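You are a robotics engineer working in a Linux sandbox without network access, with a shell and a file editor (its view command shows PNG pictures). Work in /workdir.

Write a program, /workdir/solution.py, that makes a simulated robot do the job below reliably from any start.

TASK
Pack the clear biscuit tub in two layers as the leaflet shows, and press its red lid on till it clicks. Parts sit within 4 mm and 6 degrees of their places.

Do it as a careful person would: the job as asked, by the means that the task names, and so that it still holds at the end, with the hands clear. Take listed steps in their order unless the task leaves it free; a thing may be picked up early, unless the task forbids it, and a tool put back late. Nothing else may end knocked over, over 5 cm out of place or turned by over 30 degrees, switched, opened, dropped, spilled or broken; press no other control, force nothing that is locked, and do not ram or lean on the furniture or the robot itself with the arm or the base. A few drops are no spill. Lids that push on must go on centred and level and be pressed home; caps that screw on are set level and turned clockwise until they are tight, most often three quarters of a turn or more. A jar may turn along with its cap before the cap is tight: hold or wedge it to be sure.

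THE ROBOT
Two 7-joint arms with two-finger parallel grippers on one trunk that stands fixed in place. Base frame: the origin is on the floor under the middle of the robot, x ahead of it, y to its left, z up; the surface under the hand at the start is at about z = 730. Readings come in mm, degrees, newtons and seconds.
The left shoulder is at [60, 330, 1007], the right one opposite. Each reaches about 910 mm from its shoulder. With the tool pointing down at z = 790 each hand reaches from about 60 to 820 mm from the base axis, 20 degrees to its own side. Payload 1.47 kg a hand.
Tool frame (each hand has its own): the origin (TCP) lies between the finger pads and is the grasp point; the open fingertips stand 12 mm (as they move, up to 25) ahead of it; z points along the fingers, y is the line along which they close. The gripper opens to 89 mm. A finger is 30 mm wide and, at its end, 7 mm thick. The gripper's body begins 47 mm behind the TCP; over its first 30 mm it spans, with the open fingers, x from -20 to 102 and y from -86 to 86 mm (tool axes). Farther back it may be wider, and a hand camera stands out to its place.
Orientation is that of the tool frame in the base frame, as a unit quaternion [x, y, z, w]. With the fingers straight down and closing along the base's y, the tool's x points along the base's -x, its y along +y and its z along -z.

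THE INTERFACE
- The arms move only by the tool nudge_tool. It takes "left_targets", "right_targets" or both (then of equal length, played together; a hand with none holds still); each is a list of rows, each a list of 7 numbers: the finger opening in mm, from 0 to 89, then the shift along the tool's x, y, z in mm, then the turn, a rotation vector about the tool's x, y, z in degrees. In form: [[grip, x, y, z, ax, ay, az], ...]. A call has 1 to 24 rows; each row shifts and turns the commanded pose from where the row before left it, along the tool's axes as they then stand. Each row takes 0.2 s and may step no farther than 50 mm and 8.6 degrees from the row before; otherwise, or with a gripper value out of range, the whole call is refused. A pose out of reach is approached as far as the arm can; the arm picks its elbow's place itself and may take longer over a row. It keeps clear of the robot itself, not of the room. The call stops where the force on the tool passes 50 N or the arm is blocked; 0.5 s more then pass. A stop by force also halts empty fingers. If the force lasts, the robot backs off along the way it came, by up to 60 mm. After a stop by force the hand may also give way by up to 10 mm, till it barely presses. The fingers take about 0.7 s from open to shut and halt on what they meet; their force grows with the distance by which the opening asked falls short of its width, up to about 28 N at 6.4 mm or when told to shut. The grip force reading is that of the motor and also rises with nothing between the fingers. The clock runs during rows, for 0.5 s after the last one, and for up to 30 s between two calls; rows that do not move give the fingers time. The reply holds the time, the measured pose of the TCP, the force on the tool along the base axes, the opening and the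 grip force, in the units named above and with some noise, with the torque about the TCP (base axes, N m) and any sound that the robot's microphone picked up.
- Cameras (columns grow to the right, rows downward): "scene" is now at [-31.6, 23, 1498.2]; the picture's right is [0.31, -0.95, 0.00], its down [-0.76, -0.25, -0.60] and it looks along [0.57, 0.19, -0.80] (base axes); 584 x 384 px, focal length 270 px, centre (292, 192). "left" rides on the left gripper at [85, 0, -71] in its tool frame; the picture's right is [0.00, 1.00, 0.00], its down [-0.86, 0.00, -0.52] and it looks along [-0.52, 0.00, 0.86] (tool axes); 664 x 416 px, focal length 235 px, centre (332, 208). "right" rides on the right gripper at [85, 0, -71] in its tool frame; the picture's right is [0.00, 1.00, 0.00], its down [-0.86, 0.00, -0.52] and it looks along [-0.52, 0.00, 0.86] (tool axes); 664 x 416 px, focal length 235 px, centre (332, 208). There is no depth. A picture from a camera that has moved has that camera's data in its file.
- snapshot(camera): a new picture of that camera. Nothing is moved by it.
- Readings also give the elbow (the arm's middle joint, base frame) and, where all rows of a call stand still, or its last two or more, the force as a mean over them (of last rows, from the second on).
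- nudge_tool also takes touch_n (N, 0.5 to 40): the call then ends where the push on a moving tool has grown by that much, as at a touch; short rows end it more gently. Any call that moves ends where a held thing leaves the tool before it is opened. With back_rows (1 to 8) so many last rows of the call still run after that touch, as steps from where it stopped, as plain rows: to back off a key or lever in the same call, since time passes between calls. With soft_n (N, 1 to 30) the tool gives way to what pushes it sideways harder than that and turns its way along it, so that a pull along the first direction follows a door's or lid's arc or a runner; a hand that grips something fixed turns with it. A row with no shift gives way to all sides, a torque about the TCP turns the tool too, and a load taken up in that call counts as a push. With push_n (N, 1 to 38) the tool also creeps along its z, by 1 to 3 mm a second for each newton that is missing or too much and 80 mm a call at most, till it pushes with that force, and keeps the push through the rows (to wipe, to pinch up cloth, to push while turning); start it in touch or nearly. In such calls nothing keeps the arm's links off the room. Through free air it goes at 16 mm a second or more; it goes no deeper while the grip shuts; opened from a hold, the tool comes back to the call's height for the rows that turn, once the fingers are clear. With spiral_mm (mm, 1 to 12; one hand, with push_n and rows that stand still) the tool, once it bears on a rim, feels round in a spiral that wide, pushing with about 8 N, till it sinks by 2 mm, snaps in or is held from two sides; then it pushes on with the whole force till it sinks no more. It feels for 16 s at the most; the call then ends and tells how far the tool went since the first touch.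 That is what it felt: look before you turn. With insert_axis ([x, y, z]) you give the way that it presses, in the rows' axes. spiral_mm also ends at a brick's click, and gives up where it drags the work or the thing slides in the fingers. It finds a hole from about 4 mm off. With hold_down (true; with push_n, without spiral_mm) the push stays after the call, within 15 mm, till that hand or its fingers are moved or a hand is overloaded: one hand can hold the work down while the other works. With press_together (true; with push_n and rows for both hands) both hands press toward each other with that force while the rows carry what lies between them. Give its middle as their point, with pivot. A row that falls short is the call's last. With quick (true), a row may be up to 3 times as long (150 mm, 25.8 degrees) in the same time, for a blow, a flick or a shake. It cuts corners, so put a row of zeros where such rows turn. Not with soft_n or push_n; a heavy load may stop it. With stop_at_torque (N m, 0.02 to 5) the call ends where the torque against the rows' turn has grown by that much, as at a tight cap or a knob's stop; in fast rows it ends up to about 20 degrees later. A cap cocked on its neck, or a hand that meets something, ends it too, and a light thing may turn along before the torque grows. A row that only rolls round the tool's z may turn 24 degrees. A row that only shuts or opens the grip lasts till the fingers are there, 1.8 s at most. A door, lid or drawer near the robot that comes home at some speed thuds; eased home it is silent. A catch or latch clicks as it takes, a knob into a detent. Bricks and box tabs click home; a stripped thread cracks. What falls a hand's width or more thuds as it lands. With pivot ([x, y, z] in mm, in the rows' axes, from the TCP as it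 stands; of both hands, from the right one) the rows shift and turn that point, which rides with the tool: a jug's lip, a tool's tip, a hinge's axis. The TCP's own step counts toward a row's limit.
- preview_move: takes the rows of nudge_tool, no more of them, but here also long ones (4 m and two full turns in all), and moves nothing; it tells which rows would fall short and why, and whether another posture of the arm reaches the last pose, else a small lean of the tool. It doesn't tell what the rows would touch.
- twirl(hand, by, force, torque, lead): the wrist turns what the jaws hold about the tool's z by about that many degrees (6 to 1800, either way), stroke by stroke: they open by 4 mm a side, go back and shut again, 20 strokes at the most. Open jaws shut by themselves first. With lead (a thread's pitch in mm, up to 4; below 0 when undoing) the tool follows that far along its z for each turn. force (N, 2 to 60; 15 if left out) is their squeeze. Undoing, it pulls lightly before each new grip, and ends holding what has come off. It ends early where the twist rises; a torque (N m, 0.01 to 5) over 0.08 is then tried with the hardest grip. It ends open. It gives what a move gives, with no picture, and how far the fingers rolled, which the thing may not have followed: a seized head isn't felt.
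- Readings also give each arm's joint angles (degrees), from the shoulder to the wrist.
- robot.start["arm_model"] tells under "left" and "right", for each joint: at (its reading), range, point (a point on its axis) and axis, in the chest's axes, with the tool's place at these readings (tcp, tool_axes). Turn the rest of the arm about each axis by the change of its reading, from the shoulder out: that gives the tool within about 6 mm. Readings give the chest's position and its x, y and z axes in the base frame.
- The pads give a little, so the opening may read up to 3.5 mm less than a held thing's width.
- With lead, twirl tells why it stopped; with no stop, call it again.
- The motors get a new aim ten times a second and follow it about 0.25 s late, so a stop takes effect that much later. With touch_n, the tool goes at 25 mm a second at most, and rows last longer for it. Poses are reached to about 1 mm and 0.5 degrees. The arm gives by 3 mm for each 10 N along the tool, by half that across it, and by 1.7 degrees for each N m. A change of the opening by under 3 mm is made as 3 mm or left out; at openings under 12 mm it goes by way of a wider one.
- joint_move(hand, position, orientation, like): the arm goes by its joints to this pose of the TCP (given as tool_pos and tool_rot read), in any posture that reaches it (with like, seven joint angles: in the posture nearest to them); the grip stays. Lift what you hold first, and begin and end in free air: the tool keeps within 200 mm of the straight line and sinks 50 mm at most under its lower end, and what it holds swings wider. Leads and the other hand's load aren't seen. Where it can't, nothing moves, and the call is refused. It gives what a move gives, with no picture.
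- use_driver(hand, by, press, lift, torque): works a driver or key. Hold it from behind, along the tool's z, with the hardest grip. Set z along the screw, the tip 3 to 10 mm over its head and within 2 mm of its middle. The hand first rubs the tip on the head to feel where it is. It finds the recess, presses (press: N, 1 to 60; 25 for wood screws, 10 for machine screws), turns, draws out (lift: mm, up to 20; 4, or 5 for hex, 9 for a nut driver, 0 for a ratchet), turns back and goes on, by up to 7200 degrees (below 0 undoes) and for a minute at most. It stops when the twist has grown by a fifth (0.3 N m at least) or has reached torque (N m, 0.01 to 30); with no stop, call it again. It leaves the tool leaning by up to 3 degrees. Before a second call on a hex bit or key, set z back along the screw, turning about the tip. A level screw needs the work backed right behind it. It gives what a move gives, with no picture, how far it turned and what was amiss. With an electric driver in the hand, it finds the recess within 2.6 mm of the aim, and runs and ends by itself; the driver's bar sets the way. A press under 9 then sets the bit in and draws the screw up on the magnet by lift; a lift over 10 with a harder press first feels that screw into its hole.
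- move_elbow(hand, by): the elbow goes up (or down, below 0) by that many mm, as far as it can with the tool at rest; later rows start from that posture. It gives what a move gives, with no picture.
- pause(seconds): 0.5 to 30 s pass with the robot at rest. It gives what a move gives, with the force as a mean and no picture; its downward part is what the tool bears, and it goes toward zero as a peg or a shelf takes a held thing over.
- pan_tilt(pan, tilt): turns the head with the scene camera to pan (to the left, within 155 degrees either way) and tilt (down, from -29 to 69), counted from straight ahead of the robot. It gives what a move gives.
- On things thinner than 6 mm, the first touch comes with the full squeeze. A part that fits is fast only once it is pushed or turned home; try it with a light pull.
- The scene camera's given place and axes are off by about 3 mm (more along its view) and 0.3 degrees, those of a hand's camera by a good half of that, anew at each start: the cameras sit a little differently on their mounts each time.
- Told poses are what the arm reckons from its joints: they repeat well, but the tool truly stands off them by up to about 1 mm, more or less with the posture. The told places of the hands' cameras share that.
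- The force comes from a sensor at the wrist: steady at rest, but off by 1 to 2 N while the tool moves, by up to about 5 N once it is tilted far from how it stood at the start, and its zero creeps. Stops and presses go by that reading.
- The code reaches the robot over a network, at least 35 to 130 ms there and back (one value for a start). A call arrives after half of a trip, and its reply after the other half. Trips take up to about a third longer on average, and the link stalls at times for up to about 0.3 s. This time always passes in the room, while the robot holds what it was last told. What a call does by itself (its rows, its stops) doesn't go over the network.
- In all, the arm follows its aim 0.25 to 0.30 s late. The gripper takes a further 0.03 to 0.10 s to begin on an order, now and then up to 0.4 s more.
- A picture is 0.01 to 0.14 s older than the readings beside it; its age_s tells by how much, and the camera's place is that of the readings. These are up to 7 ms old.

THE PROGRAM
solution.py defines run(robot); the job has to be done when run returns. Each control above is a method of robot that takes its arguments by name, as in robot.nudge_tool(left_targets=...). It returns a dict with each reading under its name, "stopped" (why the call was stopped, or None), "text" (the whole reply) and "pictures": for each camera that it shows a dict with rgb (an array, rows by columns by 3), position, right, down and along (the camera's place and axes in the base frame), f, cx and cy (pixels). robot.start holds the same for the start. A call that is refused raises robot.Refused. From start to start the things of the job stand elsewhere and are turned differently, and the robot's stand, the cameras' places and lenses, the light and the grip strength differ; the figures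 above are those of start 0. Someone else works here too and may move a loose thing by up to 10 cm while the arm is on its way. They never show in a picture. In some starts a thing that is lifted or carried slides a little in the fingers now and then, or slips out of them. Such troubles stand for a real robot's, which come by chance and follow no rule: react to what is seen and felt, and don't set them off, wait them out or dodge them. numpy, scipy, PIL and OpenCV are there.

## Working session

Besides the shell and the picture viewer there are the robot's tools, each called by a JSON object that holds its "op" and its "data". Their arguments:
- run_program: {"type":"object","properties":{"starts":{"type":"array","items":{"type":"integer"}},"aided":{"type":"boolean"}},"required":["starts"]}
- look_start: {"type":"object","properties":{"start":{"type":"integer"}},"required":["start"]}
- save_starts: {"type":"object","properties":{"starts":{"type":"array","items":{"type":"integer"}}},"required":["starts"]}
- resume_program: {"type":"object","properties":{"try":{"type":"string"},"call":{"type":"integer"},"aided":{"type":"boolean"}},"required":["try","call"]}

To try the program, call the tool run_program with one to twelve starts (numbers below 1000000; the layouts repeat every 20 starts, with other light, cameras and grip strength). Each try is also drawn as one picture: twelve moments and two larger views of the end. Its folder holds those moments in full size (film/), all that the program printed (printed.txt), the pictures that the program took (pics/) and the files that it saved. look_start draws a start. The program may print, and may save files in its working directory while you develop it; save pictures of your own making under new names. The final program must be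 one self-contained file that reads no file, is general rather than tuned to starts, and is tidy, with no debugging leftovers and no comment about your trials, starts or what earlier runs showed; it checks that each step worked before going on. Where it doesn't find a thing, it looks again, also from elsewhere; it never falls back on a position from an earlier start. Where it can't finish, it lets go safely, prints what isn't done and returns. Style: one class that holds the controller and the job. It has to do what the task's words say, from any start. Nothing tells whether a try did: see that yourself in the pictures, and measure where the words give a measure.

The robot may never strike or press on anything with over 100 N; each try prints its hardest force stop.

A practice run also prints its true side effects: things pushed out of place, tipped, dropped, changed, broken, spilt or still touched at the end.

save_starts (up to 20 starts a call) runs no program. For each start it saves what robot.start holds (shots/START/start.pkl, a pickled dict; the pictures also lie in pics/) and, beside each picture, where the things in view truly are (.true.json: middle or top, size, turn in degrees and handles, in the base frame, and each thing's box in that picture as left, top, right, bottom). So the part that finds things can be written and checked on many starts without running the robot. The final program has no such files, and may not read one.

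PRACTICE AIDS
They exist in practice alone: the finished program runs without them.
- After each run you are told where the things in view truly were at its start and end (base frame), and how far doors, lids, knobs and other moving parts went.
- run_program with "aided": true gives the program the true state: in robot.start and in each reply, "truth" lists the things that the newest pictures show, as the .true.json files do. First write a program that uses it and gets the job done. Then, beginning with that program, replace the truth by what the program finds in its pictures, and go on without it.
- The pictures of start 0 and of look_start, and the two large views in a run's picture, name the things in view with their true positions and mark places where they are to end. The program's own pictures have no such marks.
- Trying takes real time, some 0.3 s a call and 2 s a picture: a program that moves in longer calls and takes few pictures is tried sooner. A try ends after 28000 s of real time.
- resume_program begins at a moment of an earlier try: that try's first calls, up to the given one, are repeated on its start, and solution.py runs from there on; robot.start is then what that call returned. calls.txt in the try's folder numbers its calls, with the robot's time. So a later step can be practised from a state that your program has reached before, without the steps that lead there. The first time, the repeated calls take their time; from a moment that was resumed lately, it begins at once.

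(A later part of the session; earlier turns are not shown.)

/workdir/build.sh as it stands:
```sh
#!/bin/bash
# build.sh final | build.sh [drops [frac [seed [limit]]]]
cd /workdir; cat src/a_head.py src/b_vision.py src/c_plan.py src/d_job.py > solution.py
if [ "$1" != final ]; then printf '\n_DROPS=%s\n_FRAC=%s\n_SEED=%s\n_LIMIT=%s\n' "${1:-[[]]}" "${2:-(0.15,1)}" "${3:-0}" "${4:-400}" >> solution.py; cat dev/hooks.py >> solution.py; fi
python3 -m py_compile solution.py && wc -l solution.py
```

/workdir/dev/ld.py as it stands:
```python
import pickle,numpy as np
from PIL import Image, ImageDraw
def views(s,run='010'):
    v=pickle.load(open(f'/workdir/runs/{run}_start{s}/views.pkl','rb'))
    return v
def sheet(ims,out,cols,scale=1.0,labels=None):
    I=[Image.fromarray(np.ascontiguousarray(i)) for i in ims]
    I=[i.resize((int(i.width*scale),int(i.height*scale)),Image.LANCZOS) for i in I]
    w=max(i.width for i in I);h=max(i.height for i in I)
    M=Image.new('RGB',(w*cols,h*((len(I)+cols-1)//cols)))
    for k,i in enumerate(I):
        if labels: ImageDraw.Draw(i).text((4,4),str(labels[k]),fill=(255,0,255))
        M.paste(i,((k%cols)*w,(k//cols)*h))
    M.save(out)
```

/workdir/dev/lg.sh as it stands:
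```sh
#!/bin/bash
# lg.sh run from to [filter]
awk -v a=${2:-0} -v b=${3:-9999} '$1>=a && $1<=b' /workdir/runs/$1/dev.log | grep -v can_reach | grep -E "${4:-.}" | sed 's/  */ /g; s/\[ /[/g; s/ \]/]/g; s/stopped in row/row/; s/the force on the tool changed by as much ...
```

{"op": "run_program", "data": {"starts": [400,401,402,403,404,405,406,407,408,409,410,411]}}

```text
start 400: the program ran to its end; ended at 377 s after 245 calls; force stops 0; side effects: none; picture: runs/031_start400/film.png
truly, at the start (base frame, mm): biscuit tub middle [633.0, 88.0, 761.0], turned -94.0 degrees; well insert middle [491.0, 411.0, 744.0], turned 70.0 degrees; ribbed insert middle [660.0, 334.0, 741.0], turned -90.0 degrees; pineapple biscuit middle [545.0, -61.0, 745.0], turned 90.0 degrees; pineapple biscuit middle [546.0, -120.0, 745.0], turned 130.0 degrees; pineapple biscuit middle [546.0, -179.0, 745.0], turned 170.0 degrees; pineapple biscuit middle [487.0, -61.0, 745.0], turned -150.0 degrees; pineapple biscuit middle [487.0, -120.0, 745.0], turned -110.0 degrees; pineapple biscuit middle [487.0, -179.0, 745.0], turned -70.0 degrees; cheese stick middle [496.0, 229.0, 741.0], turned -95.0 degrees; cheese stick middle [488.0, 182.0, 741.0], turned -104.0 degrees; cheese stick middle [480.0, 136.0, 741.0], turned -97.0 degrees; cheese stick middle [472.0, 90.0, 741.0], turned -106.0 degrees; tub lid middle [660.0, -105.0, 747.0], turned -90.0 degrees; biscuit sheet middle [516.0, -120.0, 734.0], turned -90.0 degrees; cheese stick sheet middle [484.0, 159.0, 734.0], turned -100.0 degrees
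truly, at the end (base frame, mm): biscuit tub middle [633.0, 87.0, 761.0], turned -95.0 degrees; well insert middle [633.0, 86.0, 748.0], turned 85.0 degrees; ribbed insert middle [634.0, 85.0, 774.0], turned -95.0 degrees; cheese stick middle [632.0, 62.0, 773.0], turned -95.0 degrees; cheese stick middle [638.0, 141.0, 773.0], turned -95.0 degrees; cheese stick middle [636.0, 108.0, 773.0], turned -95.0 degrees; cheese stick middle [628.0, 29.0, 773.0], turned -95.0 degrees; tub lid middle [633.0, 87.0, 803.0], turned -95.0 degrees; measuring cup middle [410.0, 587.0, 750.0], turned -84.0 degrees; chilled dough roll middle [487.0, -595.0, 759.0], turned 90.0 degrees; six-sided end ring middle [485.0, -480.0, 738.0], turned -90.0 degrees; measuring cup middle [537.0, 585.0, 750.0], turned -90.0 degrees; saucer middle [487.0, -595.0, 736.0], turned 90.0 degrees; measuring cup middle [365.0, 683.0, 750.0], turned -96.0 degrees; measuring cup middle [492.0, 682.0, 750.0], turned -102.0 degrees; plunger knob middle [572.0, -480.0, 744.0], turned 90.0 degrees
The tub is packed and its lid has clicked.

start 401: the program ran to its end; ended at 1097 s after 840 calls; force stops 0; side effects: none; picture: runs/031_start401/film.png
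truly, at the start (base frame, mm): biscuit tub middle [563.0, 7.0, 761.0], turned -94.0 degrees; well insert middle [451.0, 213.0, 744.0], turned 72.0 degrees; ribbed insert middle [607.0, 212.0, 741.0], turned 85.0 degrees; pineapple biscuit middle [470.0, -209.0, 745.0], turned 90.0 degrees; pineapple biscuit middle [470.0, -268.0, 745.0], turned 130.0 degrees; pineapple biscuit middle [471.0, -327.0, 745.0], turned 170.0 degrees; pineapple biscuit middle [411.0, -209.0, 745.0], turned -150.0 degrees; pineapple biscuit middle [411.0, -268.0, 745.0], turned -110.0 degrees; pineapple biscuit middle [412.0, -327.0, 745.0], turned -70.0 degrees; cheese stick middle [428.0, 53.0, 741.0], turned -84.0 degrees; cheese stick middle [429.0, 6.0, 741.0], turned -93.0 degrees; cheese stick middle [429.0, -41.0, 741.0], turned -86.0 degrees; cheese stick middle [430.0, -88.0, 741.0], turned -95.0 degrees; tub lid middle [586.0, -254.0, 747.0], turned -88.0 degrees; biscuit sheet middle [441.0, -268.0, 734.0], turned -90.0 degrees; cheese stick sheet middle [429.0, -18.0, 734.0], turned -89.0 degrees
truly, at the end (base frame, mm): biscuit tub middle [561.0, 2.0, 761.0], turned -95.0 degrees; well insert middle [563.0, 1.0, 748.0], turned 85.0 degrees; ribbed insert middle [563.0, 2.0, 774.0], turned 85.0 degrees; cheese stick middle [568.0, 57.0, 773.0], turned -95.0 degrees; cheese stick middle [564.0, 24.0, 773.0], turned -95.0 degrees; cheese stick middle [559.0, -55.0, 773.0], turned -95.0 degrees; cheese stick middle [561.0, -22.0, 773.0], turned -95.0 degrees; tub lid middle [562.0, 2.0, 803.0], turned -95.0 degrees; measuring cup middle [442.0, 532.0, 750.0], turned -102.0 degrees; measuring cup middle [315.0, 533.0, 750.0], turned -96.0 degrees; measuring cup middle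 [359.0, 437.0, 750.0], turned -84.0 degrees; measuring cup middle [487.0, 435.0, 750.0], turned -90.0 degrees; barrel cap middle [500.0, -535.0, 737.0], turned 90.0 degrees; six-sided end ring middle [435.0, -630.0, 738.0], turned -90.0 degrees; measuring cup middle [563.0, 540.0, 750.0], turned -78.0 degrees; plunger knob middle [522.0, -630.0, 744.0], turned 90.0 degrees
Trouble: the well insert catches above its place.
Trouble: the well insert catches above its place.
Trouble: the well insert catches above its place.
Trouble: the well insert catches above its place.
Trouble: the well insert catches above its place.
The tub is packed and its lid has clicked.

start 402: the program ran to its end; ended at 377 s after 236 calls; force stops 0; side effects: none; picture: runs/031_start402/film.png
truly, at the start (base frame, mm): biscuit tub middle [627.0, 113.0, 761.0], turned 93.0 degrees; well insert middle [484.0, 310.0, 744.0], turned -92.0 degrees; ribbed insert middle [637.0, 340.0, 741.0], turned -104.0 degrees; pineapple biscuit middle [542.0, -80.0, 745.0], turned 88.0 degrees; pineapple biscuit middle [540.0, -139.0, 745.0], turned 128.0 degrees; pineapple biscuit middle [539.0, -198.0, 745.0], turned 168.0 degrees; pineapple biscuit middle [483.0, -78.0, 745.0], turned -152.0 degrees; pineapple biscuit middle [482.0, -137.0, 745.0], turned -112.0 degrees; pineapple biscuit middle [480.0, -196.0, 745.0], turned -72.0 degrees; cheese stick middle [488.0, 178.0, 741.0], turned -81.0 degrees; cheese stick middle [491.0, 131.0, 741.0], turned -90.0 degrees; cheese stick middle [494.0, 84.0, 741.0], turned -83.0 degrees; cheese stick middle [497.0, 37.0, 741.0], turned -92.0 degrees; tub lid middle [660.0, -105.0, 747.0], turned -90.0 degrees; biscuit sheet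 middle [511.0, -138.0, 734.0], turned -92.0 degrees; cheese stick sheet middle [493.0, 108.0, 734.0], turned -86.0 degrees
truly, at the end (base frame, mm): biscuit tub middle [628.0, 112.0, 761.0], turned 93.0 degrees; well insert middle [629.0, 111.0, 748.0], turned -87.0 degrees; ribbed insert middle [628.0, 112.0, 774.0], turned 93.0 degrees; cheese stick middle [625.0, 167.0, 773.0], turned -88.0 degrees; cheese stick middle [627.0, 135.0, 773.0], turned -87.0 degrees; cheese stick middle [629.0, 88.0, 773.0], turned -88.0 degrees; cheese stick middle [631.0, 56.0, 773.0], turned -87.0 degrees; tub lid middle [628.0, 112.0, 803.0], turned -87.0 degrees; measuring cup middle [410.0, 587.0, 750.0], turned -84.0 degrees; chilled dough roll middle [487.0, -595.0, 759.0], turned 90.0 degrees; six-sided end ring middle [485.0, -480.0, 738.0], turned -90.0 degrees; measuring cup middle [537.0, 585.0, 750.0], turned -90.0 degrees; saucer middle [487.0, -595.0, 736.0], turned 90.0 degrees; measuring cup middle [365.0, 683.0, 750.0], turned -96.0 degrees; measuring cup middle [492.0, 682.0, 750.0], turned -102.0 degrees; plunger knob middle [572.0, -480.0, 744.0], turned 90.0 degrees
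The tub is packed and its lid has clicked.

start 403: the program ran to its end; ended at 382 s after 251 calls; force stops 0; side effects: none; picture: runs/031_start403/film.png
truly, at the start (base frame, mm): biscuit tub middle [688.0, 97.0, 761.0], turned -86.0 degrees; well insert middle [541.0, 280.0, 744.0], turned -178.0 degrees; ribbed insert middle [696.0, 288.0, 741.0], turned -90.0 degrees; pineapple biscuit middle [584.0, -87.0, 745.0], turned 89.0 degrees; pineapple biscuit middle [583.0, -146.0, 745.0], turned 129.0 degrees; pineapple biscuit middle [581.0, -205.0, 745.0], turned 169.0 degrees; pineapple biscuit middle [526.0, -86.0, 745.0], turned -151.0 degrees; pineapple biscuit middle [524.0, -145.0, 745.0], turned -111.0 degrees; pineapple biscuit middle [523.0, -204.0, 745.0], turned -71.0 degrees; cheese stick middle [533.0, 154.0, 741.0], turned -86.0 degrees; cheese stick middle [532.0, 107.0, 741.0], turned -95.0 degrees; cheese stick middle [531.0, 60.0, 741.0], turned -88.0 degrees; cheese stick middle [530.0, 13.0, 741.0], turned -97.0 degrees; tub lid middle [704.0, -172.0, 747.0], turned -93.0 degrees; biscuit sheet middle [553.0, -145.0, 734.0], turned -91.0 degrees; cheese stick sheet middle [532.0, 83.0, 734.0], turned -91.0 degrees
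truly, at the end (base frame, mm): biscuit tub middle [690.0, 97.0, 761.0], turned -86.0 degrees; well insert middle [691.0, 96.0, 748.0], turned -86.0 degrees; ribbed insert middle [691.0, 97.0, 774.0], turned -87.0 degrees; cheese stick middle [687.0, 152.0, 773.0], turned -87.0 degrees; cheese stick middle [689.0, 120.0, 773.0], turned -86.0 degrees; cheese stick middle [694.0, 42.0, 773.0], turned -87.0 degrees; cheese stick middle [692.0, 74.0, 773.0], turned -86.0 degrees; tub lid middle [691.0, 96.0, 803.0], turned -86.0 degrees; measuring cup middle [459.0, 537.0, 750.0], turned -84.0 degrees; measuring cup middle [415.0, 633.0, 750.0], turned -96.0 degrees; six-sided end ring middle [535.0, -530.0, 738.0], turned -90.0 degrees; measuring cup middle [587.0, 535.0, 750.0], turned -90.0 degrees; measuring cup middle [542.0, 632.0, 750.0], turned -102.0 degrees; chilled dough roll middle [537.0, -645.0, 759.0], turned 90.0 degrees; saucer middle [537.0, -645.0, 736.0], turned 90.0 degrees; plunger knob middle [622.0, -530.0, 744.0], turned 90.0 degrees
The tub is packed and its lid has clicked.

start 404: the program ran to its end; ended at 375 s after 256 calls; force stops 0; side effects: none; picture: runs/031_start404/film.png
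truly, at the start (base frame, mm): biscuit tub middle [580.0, 49.0, 761.0], turned -75.0 degrees; well insert middle [446.0, 277.0, 744.0], turned -83.0 degrees; ribbed insert middle [593.0, 300.0, 741.0], turned -99.0 degrees; pineapple biscuit middle [478.0, -100.0, 745.0], turned 91.0 degrees; pineapple biscuit middle [479.0, -159.0, 745.0], turned 131.0 degrees; pineapple biscuit middle [480.0, -218.0, 745.0], turned 171.0 degrees; pineapple biscuit middle [419.0, -101.0, 745.0], turned -149.0 degrees; pineapple biscuit middle [420.0, -160.0, 745.0], turned -109.0 degrees; pineapple biscuit middle [422.0, -219.0, 745.0], turned -69.0 degrees; cheese stick middle [431.0, 125.0, 741.0], turned -82.0 degrees; cheese stick middle [434.0, 78.0, 741.0], turned -91.0 degrees; cheese stick middle [436.0, 31.0, 741.0], turned -84.0 degrees; cheese stick middle [439.0, -16.0, 741.0], turned -93.0 degrees; tub lid middle [660.0, -283.0, 747.0], turned -167.0 degrees; biscuit sheet middle [450.0, -160.0, 734.0], turned -89.0 degrees; cheese stick sheet middle [435.0, 55.0, 734.0], turned -87.0 degrees
truly, at the end (base frame, mm): biscuit tub middle [581.0, 49.0, 761.0], turned -74.0 degrees; well insert middle [582.0, 49.0, 748.0], turned -75.0 degrees; ribbed insert middle [582.0, 48.0, 774.0], turned 105.0 degrees; cheese stick middle [588.0, 26.0, 773.0], turned -74.0 degrees; cheese stick middle [567.0, 102.0, 773.0], turned -74.0 degrees; cheese stick middle [576.0, 70.0, 773.0], turned -74.0 degrees; cheese stick middle [597.0, -6.0, 773.0], turned -75.0 degrees; tub lid middle [581.0, 49.0, 803.0], turned -74.0 degrees; measuring cup middle [359.0, 537.0, 750.0], turned -84.0 degrees; measuring cup middle [487.0, 535.0, 750.0], turned -90.0 degrees; six-sided end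 ring middle [435.0, -530.0, 738.0], turned -90.0 degrees; chilled dough roll middle [437.0, -645.0, 759.0], turned 90.0 degrees; measuring cup middle [442.0, 632.0, 750.0], turned -102.0 degrees; measuring cup middle [315.0, 633.0, 750.0], turned -96.0 degrees; plunger knob middle [522.0, -530.0, 744.0], turned 90.0 degrees; barrel cap middle [500.0, -435.0, 737.0], turned 90.0 degrees
Trouble: the pineapple biscuit isn't where it was.
The tub is packed and its lid has clicked.

start 405: the program ran to its end; ended at 370 s after 240 calls; force stops 0; side effects: none; picture: runs/031_start405/film.png
truly, at the start (base frame, mm): biscuit tub middle [642.0, 141.0, 761.0], turned -83.0 degrees; well insert middle [502.0, 367.0, 744.0], turned -94.0 degrees; ribbed insert middle [642.0, 360.0, 741.0], turned -88.0 degrees; pineapple biscuit middle [534.0, -42.0, 745.0], turned 95.0 degrees; pineapple biscuit middle [539.0, -101.0, 745.0], turned 135.0 degrees; pineapple biscuit middle [544.0, -160.0, 745.0], turned 175.0 degrees; pineapple biscuit middle [476.0, -47.0, 745.0], turned -145.0 degrees; pineapple biscuit middle [481.0, -106.0, 745.0], turned -105.0 degrees; pineapple biscuit middle [485.0, -165.0, 745.0], turned -65.0 degrees; cheese stick middle [475.0, 193.0, 741.0], turned -85.0 degrees; cheese stick middle [474.0, 146.0, 741.0], turned -94.0 degrees; cheese stick middle [474.0, 99.0, 741.0], turned -87.0 degrees; cheese stick middle [474.0, 52.0, 741.0], turned -96.0 degrees; tub lid middle [660.0, -105.0, 747.0], turned -90.0 degrees; biscuit sheet middle [510.0, -103.0, 734.0], turned -85.0 degrees; cheese stick sheet middle [474.0, 122.0, 734.0], turned -90.0 degrees
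truly, at the end (base frame, mm): biscuit tub middle [644.0, 141.0, 761.0], turned -83.0 degrees; well insert middle [644.0, 140.0, 748.0], turned -83.0 degrees; ribbed insert middle [644.0, 141.0, 774.0], turned -83.0 degrees; tub lid middle [644.0, 140.0, 803.0], turned -83.0 degrees; measuring cup middle [409.0, 587.0, 750.0], turned -84.0 degrees; chilled dough roll middle [487.0, -595.0, 759.0], turned 90.0 degrees; six-sided end ring middle [485.0, -480.0, 738.0], turned -90.0 degrees; measuring cup middle [537.0, 585.0, 750.0], turned -90.0 degrees; saucer middle [487.0, -595.0, 736.0], turned 90.0 degrees; measuring cup middle [365.0, 683.0, 750.0], turned -96.0 degrees; measuring cup middle [492.0, 682.0, 750.0], turned -102.0 degrees; plunger knob middle [572.0, -480.0, 744.0], turned 90.0 degrees; barrel cap middle [550.0, -385.0, 737.0], turned 90.0 degrees; measuring cup middle [613.0, 690.0, 750.0], turned -78.0 degrees; press barrel middle [650.0, -395.0, 780.0], turned 90.0 degrees; plunger middle [650.0, -480.0, 776.0], turned 90.0 degrees
The tub is packed and its lid has clicked.

start 406: the program ran to its end; ended at 376 s after 248 calls; force stops 0; side effects: none; picture: runs/031_start406/film.png
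truly, at the start (base frame, mm): biscuit tub middle [623.0, 71.0, 761.0], turned -79.0 degrees; well insert middle [510.0, 300.0, 744.0], turned -86.0 degrees; ribbed insert middle [654.0, 302.0, 741.0], turned -84.0 degrees; pineapple biscuit middle [525.0, -134.0, 745.0], turned 86.0 degrees; pineapple biscuit middle [520.0, -193.0, 745.0], turned 126.0 degrees; pineapple biscuit middle [516.0, -252.0, 745.0], turned 166.0 degrees; pineapple biscuit middle [466.0, -130.0, 745.0], turned -154.0 degrees; pineapple biscuit middle [462.0, -188.0, 745.0], turned -114.0 degrees; pineapple biscuit middle [457.0, -247.0, 745.0], turned -74.0 degrees; cheese stick middle [480.0, 106.0, 741.0], turned -83.0 degrees; cheese stick middle [482.0, 59.0, 741.0], turned -92.0 degrees; cheese stick middle [484.0, 12.0, 741.0], turned -85.0 degrees; cheese stick middle [486.0, -35.0, 741.0], turned -94.0 degrees; tub lid middle [668.0, -287.0, 747.0], turned 79.0 degrees; biscuit sheet middle [491.0, -191.0, 734.0], turned -94.0 degrees; cheese stick sheet middle [483.0, 36.0, 734.0], turned -88.0 degrees
truly, at the end (base frame, mm): biscuit tub middle [625.0, 71.0, 761.0], turned -78.0 degrees; well insert middle [624.0, 71.0, 748.0], turned -78.0 degrees; ribbed insert middle [625.0, 71.0, 774.0], turned -78.0 degrees; cheese stick middle [614.0, 125.0, 773.0], turned -78.0 degrees; cheese stick middle [620.0, 92.0, 773.0], turned -78.0 degrees; cheese stick middle [637.0, 16.0, 773.0], turned -79.0 degrees; cheese stick middle [630.0, 48.0, 773.0], turned -78.0 degrees; tub lid middle [625.0, 71.0, 803.0], turned 102.0 degrees; measuring cup middle [409.0, 537.0, 750.0], turned -84.0 degrees; measuring cup middle [365.0, 633.0, 750.0], turned -96.0 degrees; six-sided end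 ring middle [485.0, -530.0, 738.0], turned -90.0 degrees; measuring cup middle [537.0, 535.0, 750.0], turned -90.0 degrees; chilled dough roll middle [487.0, -645.0, 759.0], turned 90.0 degrees; measuring cup middle [492.0, 632.0, 750.0], turned -102.0 degrees; saucer middle [487.0, -645.0, 736.0], turned 90.0 degrees; plunger knob middle [572.0, -530.0, 744.0], turned 90.0 degrees
The tub is packed and its lid has clicked.

start 407: the program ran to its end; ended at 373 s after 240 calls; force stops 0; side effects: none; picture: runs/031_start407/film.png
truly, at the start (base frame, mm): biscuit tub middle [634.0, 51.0, 761.0], turned -92.0 degrees; well insert middle [502.0, 282.0, 744.0], turned -101.0 degrees; ribbed insert middle [650.0, 297.0, 741.0], turned -93.0 degrees; pineapple biscuit middle [513.0, -111.0, 745.0], turned 88.0 degrees; pineapple biscuit middle [511.0, -170.0, 745.0], turned 128.0 degrees; pineapple biscuit middle [509.0, -229.0, 745.0], turned 168.0 degrees; pineapple biscuit middle [454.0, -109.0, 745.0], turned -152.0 degrees; pineapple biscuit middle [452.0, -168.0, 745.0], turned -112.0 degrees; pineapple biscuit middle [451.0, -227.0, 745.0], turned -72.0 degrees; cheese stick middle [501.0, 121.0, 741.0], turned -87.0 degrees; cheese stick middle [500.0, 74.0, 741.0], turned -96.0 degrees; cheese stick middle [498.0, 27.0, 741.0], turned -89.0 degrees; cheese stick middle [496.0, -20.0, 741.0], turned -98.0 degrees; tub lid middle [673.0, -197.0, 747.0], turned -68.0 degrees; cheese stick sheet middle [499.0, 50.0, 734.0], turned -92.0 degrees; biscuit sheet middle [482.0, -169.0, 734.0], turned -92.0 degrees
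truly, at the end (base frame, mm): biscuit tub middle [635.0, 51.0, 761.0], turned -92.0 degrees; well insert middle [635.0, 50.0, 748.0], turned -92.0 degrees; ribbed insert middle [636.0, 51.0, 774.0], turned -92.0 degrees; cheese stick middle [637.0, 106.0, 773.0], turned -91.0 degrees; cheese stick middle [636.0, 73.0, 773.0], turned -92.0 degrees; cheese stick middle [635.0, 28.0, 773.0], turned -92.0 degrees; cheese stick middle [635.0, -5.0, 773.0], turned -92.0 degrees; tub lid middle [635.0, 52.0, 803.0], turned 88.0 degrees; measuring cup middle [409.0, 537.0, 750.0], turned -84.0 degrees; measuring cup middle [365.0, 633.0, 750.0], turned -96.0 degrees; six-sided end ring middle [485.0, -530.0, 738.0], turned -90.0 degrees; measuring cup middle [537.0, 535.0, 750.0], turned -90.0 degrees; chilled dough roll middle [487.0, -645.0, 759.0], turned 90.0 degrees; measuring cup middle [492.0, 632.0, 750.0], turned -102.0 degrees; saucer middle [487.0, -645.0, 736.0], turned 90.0 degrees; plunger knob middle [572.0, -530.0, 744.0], turned 90.0 degrees
The tub is packed and its lid has clicked.

start 408: the program ran to its end; ended at 382 s after 258 calls; force stops 0; side effects: none; picture: runs/031_start408/film.png
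truly, at the start (base frame, mm): biscuit tub middle [608.0, 157.0, 761.0], turned -91.0 degrees; well insert middle [450.0, 358.0, 744.0], turned -82.0 degrees; ribbed insert middle [603.0, 437.0, 741.0], turned 76.0 degrees; pineapple biscuit middle [488.0, -75.0, 745.0], turned 84.0 degrees; pineapple biscuit middle [482.0, -134.0, 745.0], turned 124.0 degrees; pineapple biscuit middle [477.0, -193.0, 745.0], turned 164.0 degrees; pineapple biscuit middle [430.0, -70.0, 745.0], turned -156.0 degrees; pineapple biscuit middle [424.0, -128.0, 745.0], turned -116.0 degrees; pineapple biscuit middle [418.0, -187.0, 745.0], turned -76.0 degrees; cheese stick middle [458.0, 184.0, 741.0], turned -99.0 degrees; cheese stick middle [447.0, 139.0, 741.0], turned -108.0 degrees; cheese stick middle [436.0, 93.0, 741.0], turned -101.0 degrees; cheese stick middle [424.0, 47.0, 741.0], turned -110.0 degrees; tub lid middle [610.0, -105.0, 747.0], turned -90.0 degrees; cheese stick sheet middle [441.0, 116.0, 734.0], turned -104.0 degrees; biscuit sheet middle [453.0, -131.0, 734.0], turned -96.0 degrees
truly, at the end (base frame, mm): biscuit tub middle [609.0, 156.0, 761.0], turned -92.0 degrees; well insert middle [609.0, 157.0, 748.0], turned -92.0 degrees; ribbed insert middle [608.0, 155.0, 774.0], turned -92.0 degrees; tub lid middle [609.0, 155.0, 803.0], turned -92.0 degrees; chilled dough roll middle [437.0, -595.0, 759.0], turned 90.0 degrees; measuring cup middle [359.0, 587.0, 750.0], turned -84.0 degrees; six-sided end ring middle [435.0, -480.0, 738.0], turned -90.0 degrees; measuring cup middle [487.0, 585.0, 750.0], turned -90.0 degrees; saucer middle [437.0, -595.0, 736.0], turned 90.0 degrees; plunger knob middle [522.0, -480.0, 744.0], turned 90.0 degrees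; measuring cup middle [442.0, 682.0, 750.0], turned -102.0 degrees; measuring cup middle [315.0, 683.0, 750.0], turned -96.0 degrees; barrel cap middle [500.0, -385.0, 737.0], turned 90.0 degrees; press barrel middle [600.0, -395.0, 780.0], turned 90.0 degrees; plunger middle [600.0, -480.0, 776.0], turned 90.0 degrees; measuring cup middle [563.0, 690.0, 750.0], turned -78.0 degrees
The tub is packed and its lid has clicked.

start 409: the program ran to its end; ended at 390 s after 252 calls; force stops 0; side effects: none; picture: runs/031_start409/film.png
truly, at the start (base frame, mm): biscuit tub middle [624.0, 190.0, 761.0], turned -85.0 degrees; well insert middle [493.0, 412.0, 744.0], turned -74.0 degrees; ribbed insert middle [637.0, 379.0, 741.0], turned -90.0 degrees; pineapple biscuit middle [541.0, -4.0, 745.0], turned 87.0 degrees; pineapple biscuit middle [537.0, -63.0, 745.0], turned 127.0 degrees; pineapple biscuit middle [534.0, -122.0, 745.0], turned 167.0 degrees; pineapple biscuit middle [482.0, -1.0, 745.0], turned -153.0 degrees; pineapple biscuit middle [479.0, -60.0, 745.0], turned -113.0 degrees; pineapple biscuit middle [475.0, -118.0, 745.0], turned -73.0 degrees; cheese stick middle [461.0, 260.0, 741.0], turned -83.0 degrees; cheese stick middle [463.0, 213.0, 741.0], turned -92.0 degrees; cheese stick middle [464.0, 166.0, 741.0], turned -85.0 degrees; cheese stick middle [466.0, 119.0, 741.0], turned -94.0 degrees; tub lid middle [655.0, -47.0, 747.0], turned -91.0 degrees; biscuit sheet middle [508.0, -61.0, 734.0], turned -93.0 degrees; cheese stick sheet middle [464.0, 189.0, 734.0], turned -88.0 degrees
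truly, at the end (base frame, mm): biscuit tub middle [625.0, 190.0, 761.0], turned -85.0 degrees; well insert middle [625.0, 191.0, 748.0], turned -84.0 degrees; ribbed insert middle [625.0, 190.0, 774.0], turned 95.0 degrees; tub lid middle [625.0, 191.0, 803.0], turned -85.0 degrees; chilled dough roll middle [487.0, -545.0, 759.0], turned 90.0 degrees; measuring cup middle [409.0, 637.0, 750.0], turned -84.0 degrees; saucer middle [487.0, -545.0, 736.0], turned 90.0 degrees; six-sided end ring middle [485.0, -430.0, 738.0], turned -90.0 degrees; measuring cup middle [537.0, 635.0, 750.0], turned -90.0 degrees; plunger knob middle [572.0, -430.0, 744.0], turned 90.0 degrees; measuring cup middle [364.0, 733.0, 750.0], turned -96.0 degrees; measuring cup middle [492.0, 732.0, 750.0], turned -102.0 degrees; press stand middle [615.0, -610.0, 749.0], turned -90.0 degrees; barrel cap middle [550.0, -335.0, 737.0], turned 90.0 degrees; plunger middle [650.0, -430.0, 776.0], turned 90.0 degrees; press barrel middle [650.0, -345.0, 780.0], turned 90.0 degrees
The tub is packed and its lid has clicked.

start 410: the program ran to its end; ended at 403 s after 262 calls; force stops 0; side effects: none; picture: runs/031_start410/film.png
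truly, at the start (base frame, mm): biscuit tub middle [678.0, 42.0, 761.0], turned -85.0 degrees; well insert middle [536.0, 211.0, 744.0], turned 7.0 degrees; ribbed insert middle [694.0, 252.0, 741.0], turned -89.0 degrees; pineapple biscuit middle [576.0, -149.0, 745.0], turned 88.0 degrees; pineapple biscuit middle [575.0, -208.0, 745.0], turned 128.0 degrees; pineapple biscuit middle [573.0, -267.0, 745.0], turned 168.0 degrees; pineapple biscuit middle [518.0, -148.0, 745.0], turned -152.0 degrees; pineapple biscuit middle [516.0, -207.0, 745.0], turned -112.0 degrees; pineapple biscuit middle [514.0, -266.0, 745.0], turned -72.0 degrees; cheese stick middle [521.0, 79.0, 741.0], turned -89.0 degrees; cheese stick middle [518.0, 32.0, 741.0], turned -98.0 degrees; cheese stick middle [515.0, -14.0, 741.0], turned -91.0 degrees; cheese stick middle [511.0, -61.0, 741.0], turned -100.0 degrees; tub lid middle [697.0, -204.0, 747.0], turned -90.0 degrees; biscuit sheet middle [545.0, -208.0, 734.0], turned -92.0 degrees; cheese stick sheet middle [516.0, 9.0, 734.0], turned -94.0 degrees
truly, at the end (base frame, mm): biscuit tub middle [679.0, 40.0, 761.0], turned -85.0 degrees; well insert middle [680.0, 41.0, 748.0], turned 94.0 degrees; ribbed insert middle [680.0, 39.0, 774.0], turned -85.0 degrees; cheese stick middle [676.0, 94.0, 773.0], turned -85.0 degrees; cheese stick middle [678.0, 61.0, 773.0], turned -86.0 degrees; cheese stick middle [684.0, -18.0, 773.0], turned -86.0 degrees; cheese stick middle [682.0, 16.0, 773.0], turned -85.0 degrees; tub lid middle [679.0, 40.0, 803.0], turned -85.0 degrees; measuring cup middle [459.0, 487.0, 750.0], turned -84.0 degrees; measuring cup middle [415.0, 583.0, 750.0], turned -96.0 degrees; measuring cup middle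 [542.0, 582.0, 750.0], turned -102.0 degrees; six-sided end ring middle [535.0, -580.0, 738.0], turned -90.0 degrees; measuring cup middle [587.0, 485.0, 750.0], turned -90.0 degrees; chilled dough roll middle [537.0, -695.0, 759.0], turned 90.0 degrees; barrel cap middle [600.0, -485.0, 737.0], turned 90.0 degrees; saucer middle [537.0, -695.0, 736.0], turned 90.0 degrees
The tub is packed and its lid has clicked.

start 411: the program ran to its end; ended at 412 s after 260 calls; force stops 0; side effects: none; picture: runs/031_start411/film.png
truly, at the start (base frame, mm): biscuit tub middle [747.0, 184.0, 761.0], turned -95.0 degrees; well insert middle [575.0, 391.0, 744.0], turned -89.0 degrees; ribbed insert middle [761.0, 411.0, 741.0], turned -92.0 degrees; pineapple biscuit middle [644.0, 12.0, 745.0], turned 88.0 degrees; pineapple biscuit middle [642.0, -47.0, 745.0], turned 128.0 degrees; pineapple biscuit middle [640.0, -106.0, 745.0], turned 168.0 degrees; pineapple biscuit middle [585.0, 14.0, 745.0], turned -152.0 degrees; pineapple biscuit middle [583.0, -45.0, 745.0], turned -112.0 degrees; pineapple biscuit middle [581.0, -104.0, 745.0], turned -72.0 degrees; cheese stick middle [609.0, 249.0, 741.0], turned -86.0 degrees; cheese stick middle [608.0, 202.0, 741.0], turned -95.0 degrees; cheese stick middle [607.0, 155.0, 741.0], turned -88.0 degrees; cheese stick middle [607.0, 108.0, 741.0], turned -97.0 degrees; tub lid middle [760.0, -55.0, 747.0], turned -90.0 degrees; cheese stick sheet middle [608.0, 178.0, 734.0], turned -91.0 degrees; biscuit sheet middle [612.0, -46.0, 734.0], turned -92.0 degrees
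truly, at the end (base frame, mm): biscuit tub middle [750.0, 184.0, 761.0], turned -94.0 degrees; well insert middle [750.0, 186.0, 748.0], turned 86.0 degrees; ribbed insert middle [749.0, 184.0, 774.0], turned -95.0 degrees; tub lid middle [750.0, 184.0, 803.0], turned -94.0 degrees; measuring cup middle [510.0, 637.0, 750.0], turned -84.0 degrees; chilled dough roll middle [587.0, -545.0, 759.0], turned 90.0 degrees; saucer middle [587.0, -545.0, 736.0], turned 90.0 degrees; six-sided end ring middle [585.0, -430.0, 738.0], turned -90.0 degrees; measuring cup middle [637.0, 635.0, 750.0], turned -90.0 degrees; measuring cup middle [592.0, 732.0, 750.0], turned -102.0 degrees; plunger knob middle [672.0, -430.0, 744.0], turned 90.0 degrees; barrel cap middle [650.0, -335.0, 737.0], turned 90.0 degrees; press stand middle [715.0, -610.0, 749.0], turned -90.0 degrees
The tub is packed and its lid has clicked.
```

```bash
cd /workdir && ls runs/031_start401/pics | grep png | head -50 | tr '\n' ' '; sed -n 1,3p runs/031_start401/calls.txt; cat dev/lv.py
```

```text
000_left.png 000_right.png 000_scene.png 004_right.png 008_left.png 012_left.png 014_left.png 018_left.png 020_left.png 025_left.png 027_left.png 031_left.png 040_left.png 051_left.png 057_left.png 068_left.png 076_left.png 078_left.png 082_left.png 093_left.png 103_left.png 113_left.png 121_left.png 134_left.png 138_left.png 140_left.png 145_left.png 147_left.png 150_left.png 160_left.png 171_left.png 182_left.png 193_left.png 203_left.png 205_left.png 209_left.png 218_left.png 225_left.png 233_left.png 240_left.png 256_left.png 259_left.png 261_left.png 267_left.png 270_left.png 277_left.png 287_left.png 296_left.png 305_left.png 313_left.png 1 1.6 s nudge_tool
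2 5.9 s joint_move
3 6.0 s snapshot
# load logged views of a dev run
import sys,pickle,glob; sys.path.insert(0,'/workdir/dev')
from ld import sheet
exec(''.join(open(f'/workdir/src/{n}.py').read() for n in('a_head','b_vision','c_plan','d_job')))
np.set_printoptions(precision=2,suppress=True,linewidth=200)
KIND={'biscuit tub':'tub','well insert':'wells','ribbed insert':'ribs','tub lid':'lid','pineapple biscuit':'biscuit','cheese stick':'stick'}
def tpose(t):
    k=KIND[t['name']]
    return pose(*t['centre'][:2],t['foot_top_z'][0],t['yaw']+(90 if k=='stick' else 0))
def load(run):
    V=pickle.load(open(glob.glob(f'/workdir/runs/{run}/views.pkl')[0],'rb'))
    for x in V:
        x['pic']['rgb']=cv2.imdecode(x['pic']['rgb'],1); x['state']=pickle.loads(x['state'])
    return V
def truths(x,kind): return [tpose(t) for t in x['truth'] or [] if KIND.get(t['name'])==kind]
def packer(x,V=None):
    P=Packer(Record(start={})); P.__dict__.update(x['state']); P.loose=[Part(p.kind,p.pose) for p in P.loose]; P.hand=h=x['hand']
    if V is not None: P.table,P.mount=V[-1]['state']['table'],V[-1]['state']['mount']
    P.reading={h+'_tool_pos':x['tool'][:3,3],h+'_tool_rot':Rotation.from_matrix(x['tool'][:3,:3]).as_quat(),h+'_opening':x['opening']}
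    P.grip[h]=x['opening']
    return P
def vw(x,V=None): return packer(x,V).view(x['pic'])
def draw(x,v,fits,scale=2):
    im=cv2.resize(x['pic']['rgb'],None,fx=scale,fy=scale,interpolation=cv2.INTER_CUBIC)
    m=cv2.resize(v.seen,None,fx=scale,fy=scale,interpolation=cv2.INTER_NEAREST)
    cs,_=cv2.findContours(1-m,cv2.RETR_LIST,cv2.CHAIN_APPROX_SIMPLE); cv2.drawContours(im,cs,-1,(0,255,255),1)
    for r in fits:
        e,left,found=r.dbg; e=e[0]
        for p,l,f,s in zip(project(v,apply(r.pose,e.points)),left,found,e.seen):
            if s: cv2.circle(im,tuple(int(q) for q in (p+0.5)*scale),1,(0,0,255) if f and abs(l)<1 else (255,0,255),-1)
    return im[::-1,::-1]
def show(run,idx,cols=2,scale=1.0):
    V=load(run); sheet([V[i]['pic']['rgb'][::-1,::-1] for i in idx],'/tmp/m.png',cols,scale,idx)
if __name__=='__main__':
    show(sys.argv[1],[int(a) for a in sys.argv[2].split(',')],*[f(a) for f,a in zip((int,float),sys.argv[3:])])
```

View /workdir/runs/031_start401/film.png

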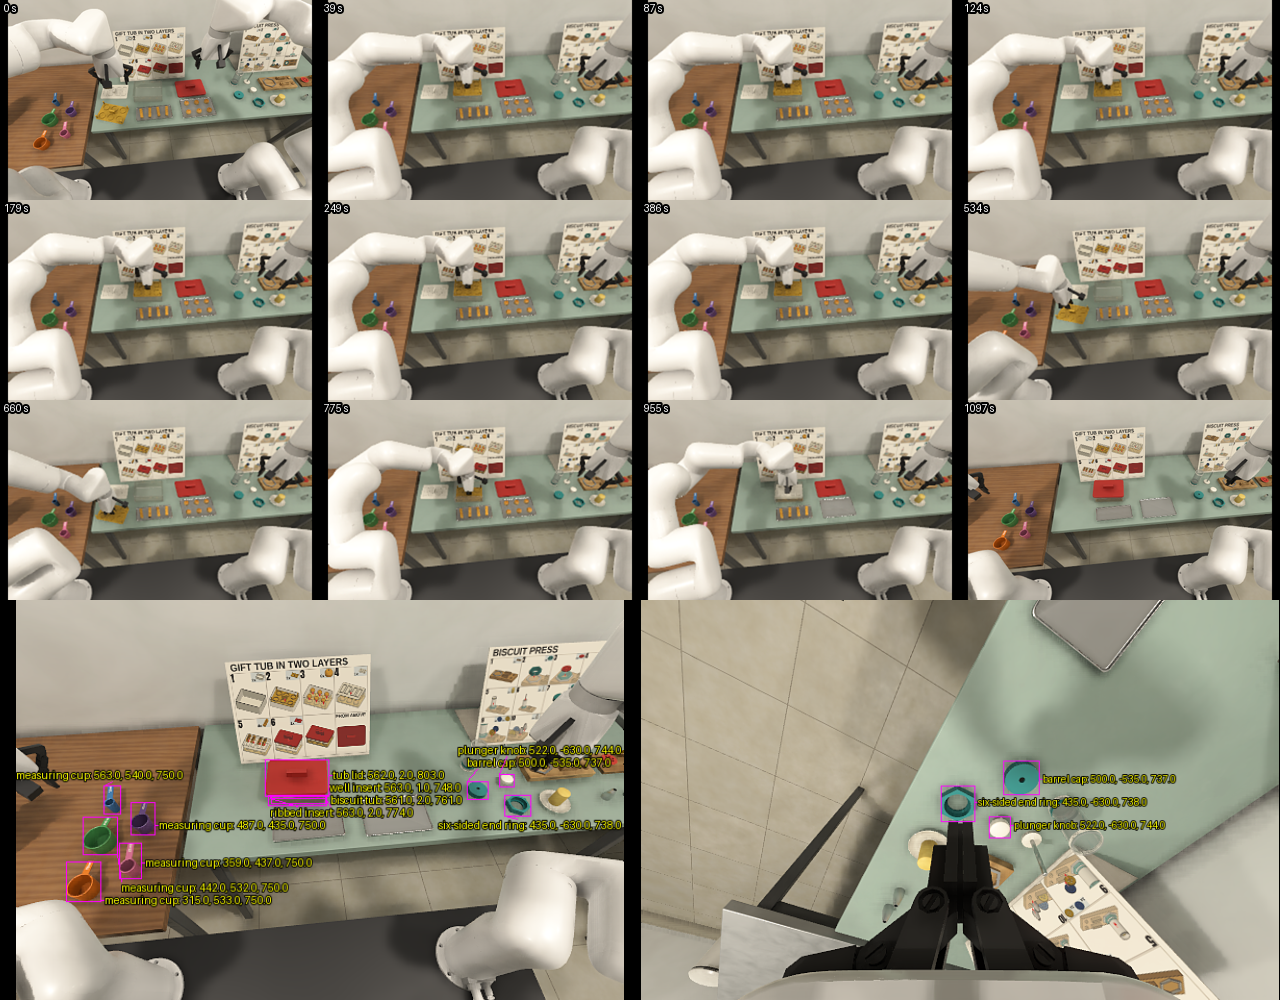

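```bash
cd /workdir && ./build.sh "[[]]" "(0.3,1)" 0 22
```

```text
1503 solution.py
```

{"op": "run_program", "data": {"starts": [401], "aided": true}}

```text
start 401: the program ran to its end; ended at 158 s after 117 calls; force stops 0; side effects: tub lower is still touched; picture: runs/032_start401/film.png
truly, at the start (base frame, mm): biscuit tub middle [563.0, 7.0, 761.0], turned -94.0 degrees; well insert middle [451.0, 213.0, 744.0], turned 72.0 degrees; ribbed insert middle [607.0, 212.0, 741.0], turned 85.0 degrees; pineapple biscuit middle [470.0, -209.0, 745.0], turned 90.0 degrees; pineapple biscuit middle [470.0, -268.0, 745.0], turned 130.0 degrees; pineapple biscuit middle [471.0, -327.0, 745.0], turned 170.0 degrees; pineapple biscuit middle [411.0, -209.0, 745.0], turned -150.0 degrees; pineapple biscuit middle [411.0, -268.0, 745.0], turned -110.0 degrees; pineapple biscuit middle [412.0, -327.0, 745.0], turned -70.0 degrees; cheese stick middle [428.0, 53.0, 741.0], turned -84.0 degrees; cheese stick middle [429.0, 6.0, 741.0], turned -93.0 degrees; cheese stick middle [429.0, -41.0, 741.0], turned -86.0 degrees; cheese stick middle [430.0, -88.0, 741.0], turned -95.0 degrees; tub lid middle [586.0, -254.0, 747.0], turned -88.0 degrees; biscuit sheet middle [441.0, -268.0, 734.0], turned -90.0 degrees; cheese stick sheet middle [429.0, -18.0, 734.0], turned -89.0 degrees
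truly, at the end (base frame, mm): biscuit tub middle [563.0, 7.0, 761.0], turned -94.0 degrees; well insert middle [567.0, 23.0, 820.0], turned 86.0 degrees; ribbed insert middle [607.0, 212.0, 741.0], turned 85.0 degrees; pineapple biscuit middle [470.0, -209.0, 745.0], turned 90.0 degrees; pineapple biscuit middle [470.0, -268.0, 745.0], turned 130.0 degrees; pineapple biscuit middle [471.0, -327.0, 745.0], turned 170.0 degrees; pineapple biscuit middle [411.0, -209.0, 745.0], turned -150.0 degrees; pineapple biscuit middle [411.0, -268.0, 745.0], turned -110.0 degrees; pineapple biscuit middle [412.0, -327.0, 745.0], turned -70.0 degrees; cheese stick middle [428.0, 53.0, 741.0], turned -84.0 degrees; cheese stick middle [429.0, 6.0, 741.0], turned -93.0 degrees; cheese stick middle [429.0, -41.0, 741.0], turned -86.0 degrees; cheese stick middle [430.0, -88.0, 741.0], turned -95.0 degrees; tub lid middle [586.0, -254.0, 747.0], turned -88.0 degrees; cheese stick sheet middle [429.0, -18.0, 734.0], turned -89.0 degrees; leaflet middle [779.0, -30.0, 863.0], turned -90.0 degrees
T 101 Trouble: the well insert catches above its place.
limit
calls 117 pics 23 real 129 robot 157.6 click False
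```

```bash
cd /workdir && dev/lg.sh 032_start401 0 140 | grep -v " align" | head -90
```

```text
2 unfold [-65.3 36.7 99.6 109.1 -32.4 84.5 -136.6]
3 snap 0 r [490.2 -200.7 999.9] [-0.2 -5.8 0.2]
3 fit other 1 [0.2 -0.5 -1.1] y0.2 t0.0 sh 0.98/0.67 vis 1.00 dbt 0.25 
5 unfold [-74.6 40.2 103.6 111.2 -35.5 86.8 -141.1]
6 snap 1 l [490.2 259.9 1000.4] [-0.1 -6. -0.]
6 fit other 1 [0.7 2. 0.] y-0.1 t0.0 sh 0.98/0.67 vis 1.00 dbt 0.26 
7 locate wells 1 [(451, 213, 730, 0.96)]
7 locate ribs 1 [(607, 212, 730, 1.0)]
7 locate lid 1 [(587, -254, 730, 1.0)]
9 snap 2 l [532.5 6.5 900.3] [-0.1 -0.3 -0.]
9 locate tub 2 [(550, 8, 730, 0.77), (561, -18, 730, 0.5)]
11 snap 3 l [535.3 33.3 879.6] [0.2 0.2 -0.2]
11 fit tub 1 [548.9 8.8 729.9] y86.4 t0.0 sh 0.70/0.67 vis 1.00 dbt 0.14 ERR [-14.1 1.8 -0.1] 0.4 tilt 0
11 fit tub 2 [548.9 8.4 729.9] y86.4 t0.0 sh 0.58/0.34 vis 1.00 dbt 0.13 ERR [-14.1 1.4 -0.1] 0.4 tilt 0
11 locate biscuit 6 [(472, -327, 734, 1.0), (471, -267, 734, 1.0), (471, -208, 734, 1.0), (412, -268, 734, 1.0), (413, -327, 734, 1.0), (412, -209, 734, 0.83)]
11 locate stick 4 [(427, 52, 734, 0.98), (430, 7, 734, 0.93), (431, -87, 734, 0.86), (430, -40, 734, 0.8)]
12 choose_plan == wells [450.6 213.2 730.] left w10 take [71.5 0. 0.] put [86.4 -0. 0.] cost 0.5 q [-22 45 70 100 -46 68 -119]
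14 snap 4 l [450.5 213.4 831.] [71.3 0.3 -0.1]
14 fit wells 1 [451.2 213.6 730.] y71.6 t0.0 sh 0.96/0.95 vis 0.82 dbt 0.09 ERR [0.2 0.6 -0.] -0.4 tilt 0
16 snap 5 l [451.4 213.5 789.5] [71.8 -0.2 -0.]
16 fit wells 1 [451. 213.3 730.] y71.5 t0.0 sh 0.96/0.94 vis 0.82 dbt 0.07 ERR [0. 0.3 0.] -0.5 tilt 0
16 fit wells 2 [451.1 213.4 730.1] y71.5 t0.0 sh 0.96/0.94 vis 0.82 dbt 0.08 ERR [0.1 0.4 0.1] -0.5 tilt 0
16 fit wells 2 [451.1 213.4 730.] y71.5 t0.0 sh 0.96/0.94 vis 0.82 dbt 0.08 ERR [0.1 0.4 0.] -0.5 tilt 0
18 lower h 0.1 xy [0.1 -0.3] F [-0.1, -0.2, 0.3] M [0.04, 0.0, 0.0]
19 set_grip 0.0 -> 10.1 23.2
21 snap 6 l [563.6 22.7 840.3] [86.4 -0. 0.]
21 fit wells 1 [563.4 22.6 805.5] y86.3 t0.2 sh 0.96/0.95 vis 0.80 dbt 0.49 ERR [-0.6 0.6 0.5] 0.3 tilt 0
21 see_held [0.1 0.2 34.8]
21 fit tub 1 [544.4 8.4 730.] y-94.0 t0.0 sh 0.34/0.05 vis 0.62 dbt 0.45 ERR [-18.6 1.4 -0.] 0.0 tilt 0
23 snap 7 l [549.4 33.5 860.5] [86.4 -0. 0.]
23 fit wells 1 [549.2 33.4 825.6] y86.3 t0.3 sh 0.90/0.88 vis 0.80 dbt 0.54 ERR [0.2 0.4 0.6] 0.3 tilt 0
23 see_held [0.1 0.2 34.9]
23 fit tub 1 [550.8 8. 730.] y-93.9 t0.0 sh 0.62/0.23 vis 0.38 dbt 0.45 ERR [-12.2 1. -0.] 0.1 tilt 0
26 snap 8 l [550.9 7.7 832.2] [86.2 0.1 0.7]
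26 fit wells 1 [550.4 7.7 797.3] y86.1 t0.6 sh 0.96/0.94 vis 0.80 dbt 0.52 ERR [-0.6 -0.3 1.3] 0.1 tilt 1
26 see_held [0.1 0.2 34.9]
29 ! [550.9 7.6 826.3] F [0.1, -0.1, 0.1] M [-0.01, 0.06, -0.01] open 10.1 row 2 (left hand): touch
29 lower h 57.4 xy [-0.1 -0.4] F [0.1, -0.1, 0.1] M [-0.01, 0.06, -0.01]
31 contact [12.8 -54.4] F [-0.1, 0.3, 3.0]
34 snap 9 l [552.3 6.9 832.3] [86.2 -0. 0.2]
34 fit wells 1 [551.8 6.8 797.5] y86.1 t0.3 sh 0.96/0.94 vis 0.80 dbt 0.52 ERR [-0.2 -0.2 0.5] 0.1 tilt 1
34 see_held [0.1 0.4 34.8]
36 ! [552.1 8.2 826.4] F [-0.1, 0.2, 0.4] M [-0.06, 0.02, -0.02] open 10.1 row 3 (left hand): touch
36 lower h 57.6 xy [-0.1 0.7] F [-0.1, 0.2, 0.4] M [-0.06, 0.02, -0.02]
38 contact [23.9 -52.8] F [0.1, 1.0, 3.8]
40 snap 10 l [552.3 7.6 830.7] [86.3 0.2 -0.3]
40 fit wells 1 [552.2 7.5 795.9] y86.2 t0.3 sh 0.96/0.94 vis 0.80 dbt 0.51 ERR [0.2 0.5 0.9] 0.2 tilt 0
40 see_held [0.2 0.3 34.8]
43 ! [553.1 7.9 826.9] F [0.1, 0.2, 0.2] M [-0.01, 0.02, 0.0] open 10.1 row 3 (left hand): touch
43 lower h 58.1 xy [0.1 -0.2] F [0.1, 0.2, 0.2] M [-0.01, 0.02, 0.0]
45 contact [-6. -45.5] F [0.1, 0.9, 4.2]
47 snap 11 l [553.4 7.8 831.1] [86.3 0.2 -0.6]
47 fit wells 1 [553.5 7.7 796.3] y86.2 t0.2 sh 0.96/0.94 vis 0.80 dbt 0.49 ERR [0.5 -0.3 0.3] 0.2 tilt 0
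47 see_held [0.2 0.3 34.8]
50 ! [554.1 6.9 826.7] F [-0.3, 0.4, 1.1] M [-0.1, 0.07, -0.03] open 10.1 row 3 (left hand): touch
50 lower h 57.9 xy [-0.1 -0.9] F [-0.3, 0.4, 1.1] M [-0.1, 0.07, -0.03]
52 contact [28.4 -42.9] F [-0.1, 0.0, 3.6]
54 snap 12 l [554.2 7.4 830.6] [86.2 0.7 -0.6]
54 fit wells 1 [554.4 7.5 795.8] y86.1 t0.2 sh 0.96/0.94 vis 0.80 dbt 0.48 ERR [0.4 0.5 0.8] 0.1 tilt 0
54 see_held [0.3 0.2 34.8]
57 ! [555.4 6.7 827.1] F [-0.2, 0.1, 0.5] M [-0.06, 0.05, -0.02] open 10.1 row 3 (left hand): touch
57 lower h 58.3 xy [0.3 -0.1] F [-0.2, 0.1, 0.5] M [-0.06, 0.05, -0.02]
59 contact [-0.6 -39.4] F [-0.4, 1.1, 4.1]
62 snap 13 l [565.9 22.8 840.6] [86.2 0.5 -0.8]
62 fit wells 1 [566.2 22.8 805.9] y86.1 t0.2 sh 0.96/0.94 vis 0.80 dbt 0.48 ERR [0.2 -0.2 0.9] 0.1 tilt 0
62 see_held [0.3 0.2 34.7]
62 fit tub 1 [553.6 7.6 730.] y-93.9 t0.0 sh 0.55/0.12 vis 0.42 dbt 0.41 ERR [-9.4 0.6 -0.] 0.1 tilt 0
65 snap 14 l [550.2 7.8 831.8] [86.7 0.7 -0.3]
65 fit wells 1 [550.3 7.9 797.1] y86.6 t0.4 sh 0.95/0.93 vis 0.80 dbt 0.51 ERR [0.3 -0.1 0.1] -0.4 tilt 0
65 see_held [0.3 0.1 34.7]
70 ! [550.5 7.4 826.4] F [-0.1, 0.3, 0.8] M [-0.06, 0.06, -0.02] open 10.1 row 3 (left hand): touch
70 lower h 57.7 xy [0.1 -0.4] F [-0.1, 0.3, 0.8] M [-0.06, 0.06, -0.02]
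72 contact [15.7 -46.1] F [-0.3, 0.5, 3.3]
74 snap 15 l [550.3 7.6 830.3] [86.2 0.7 -0.3]
74 fit wells 1 [550.4 7.7 795.6] y86.1 t0.7 sh 0.96/0.94 vis 0.80 dbt 0.41 ERR [0.4 -0.3 0.6] 0.1 tilt 0
74 see_held [0.3 0.1 34.7]
76 ! [551.9 7.9 827.6] F [-0.1, 0.3, 0.8] M [-0.07, 0.05, -0.03] open 10.1 row 2 (left hand): touch
76 lower h 58.9 xy [0.4 0.6] F [-0.1, 0.3, 0.8] M [-0.07, 0.05, -0.03]
78 contact [41.5 -51.2] F [0.6, 0.0, 3.8]
81 snap 16 l [553. 8.4 831.5] [86.2 0.6 -0.9]
81 fit wells 1 [553.4 8.4 796.7] y86.1 t0.2 sh 0.96/0.94 vis 0.80 dbt 0.41 ERR [0.4 0.4 -0.3] 0.1 tilt 0
81 see_held [0.3 0.1 34.8]
83 ! [553.3 8.4 827.2] F [0.0, 0.5, -0.2] M [-0.06, -0.02, -0.02] open 10.1 row 3 (left hand): touch
83 lower h 58.4 xy [0.1 0.6] F [0.0, 0.5, -0.2] M [-0.06, -0.02, -0.02]
85 contact [48.9 -48.6] F [-0.3, 0.9, 3.3]
87 snap 17 l [553.4 8.6 831.] [86.2 1.1 -0.9]
87 fit wells 1 [553.7 8.9 796.2] y86.1 t0.3 sh 0.96/0.94 vis 0.80 dbt 0.41 ERR [-0.3 -0.1 0.2] 0.1 tilt 0
87 see_held [0.3 0.3 34.8]
92 ! [553.4 8.9 826.8] F [-0.5, 0.4, 0.8] M [-0.12, 0.02, -0.03] open 10.1 row 3 (left hand): touch
92 lower h 58.0 xy [-1.1 -0.2] F [-0.5, 0.4, 0.8] M [-0.12, 0.02, -0.03]
```

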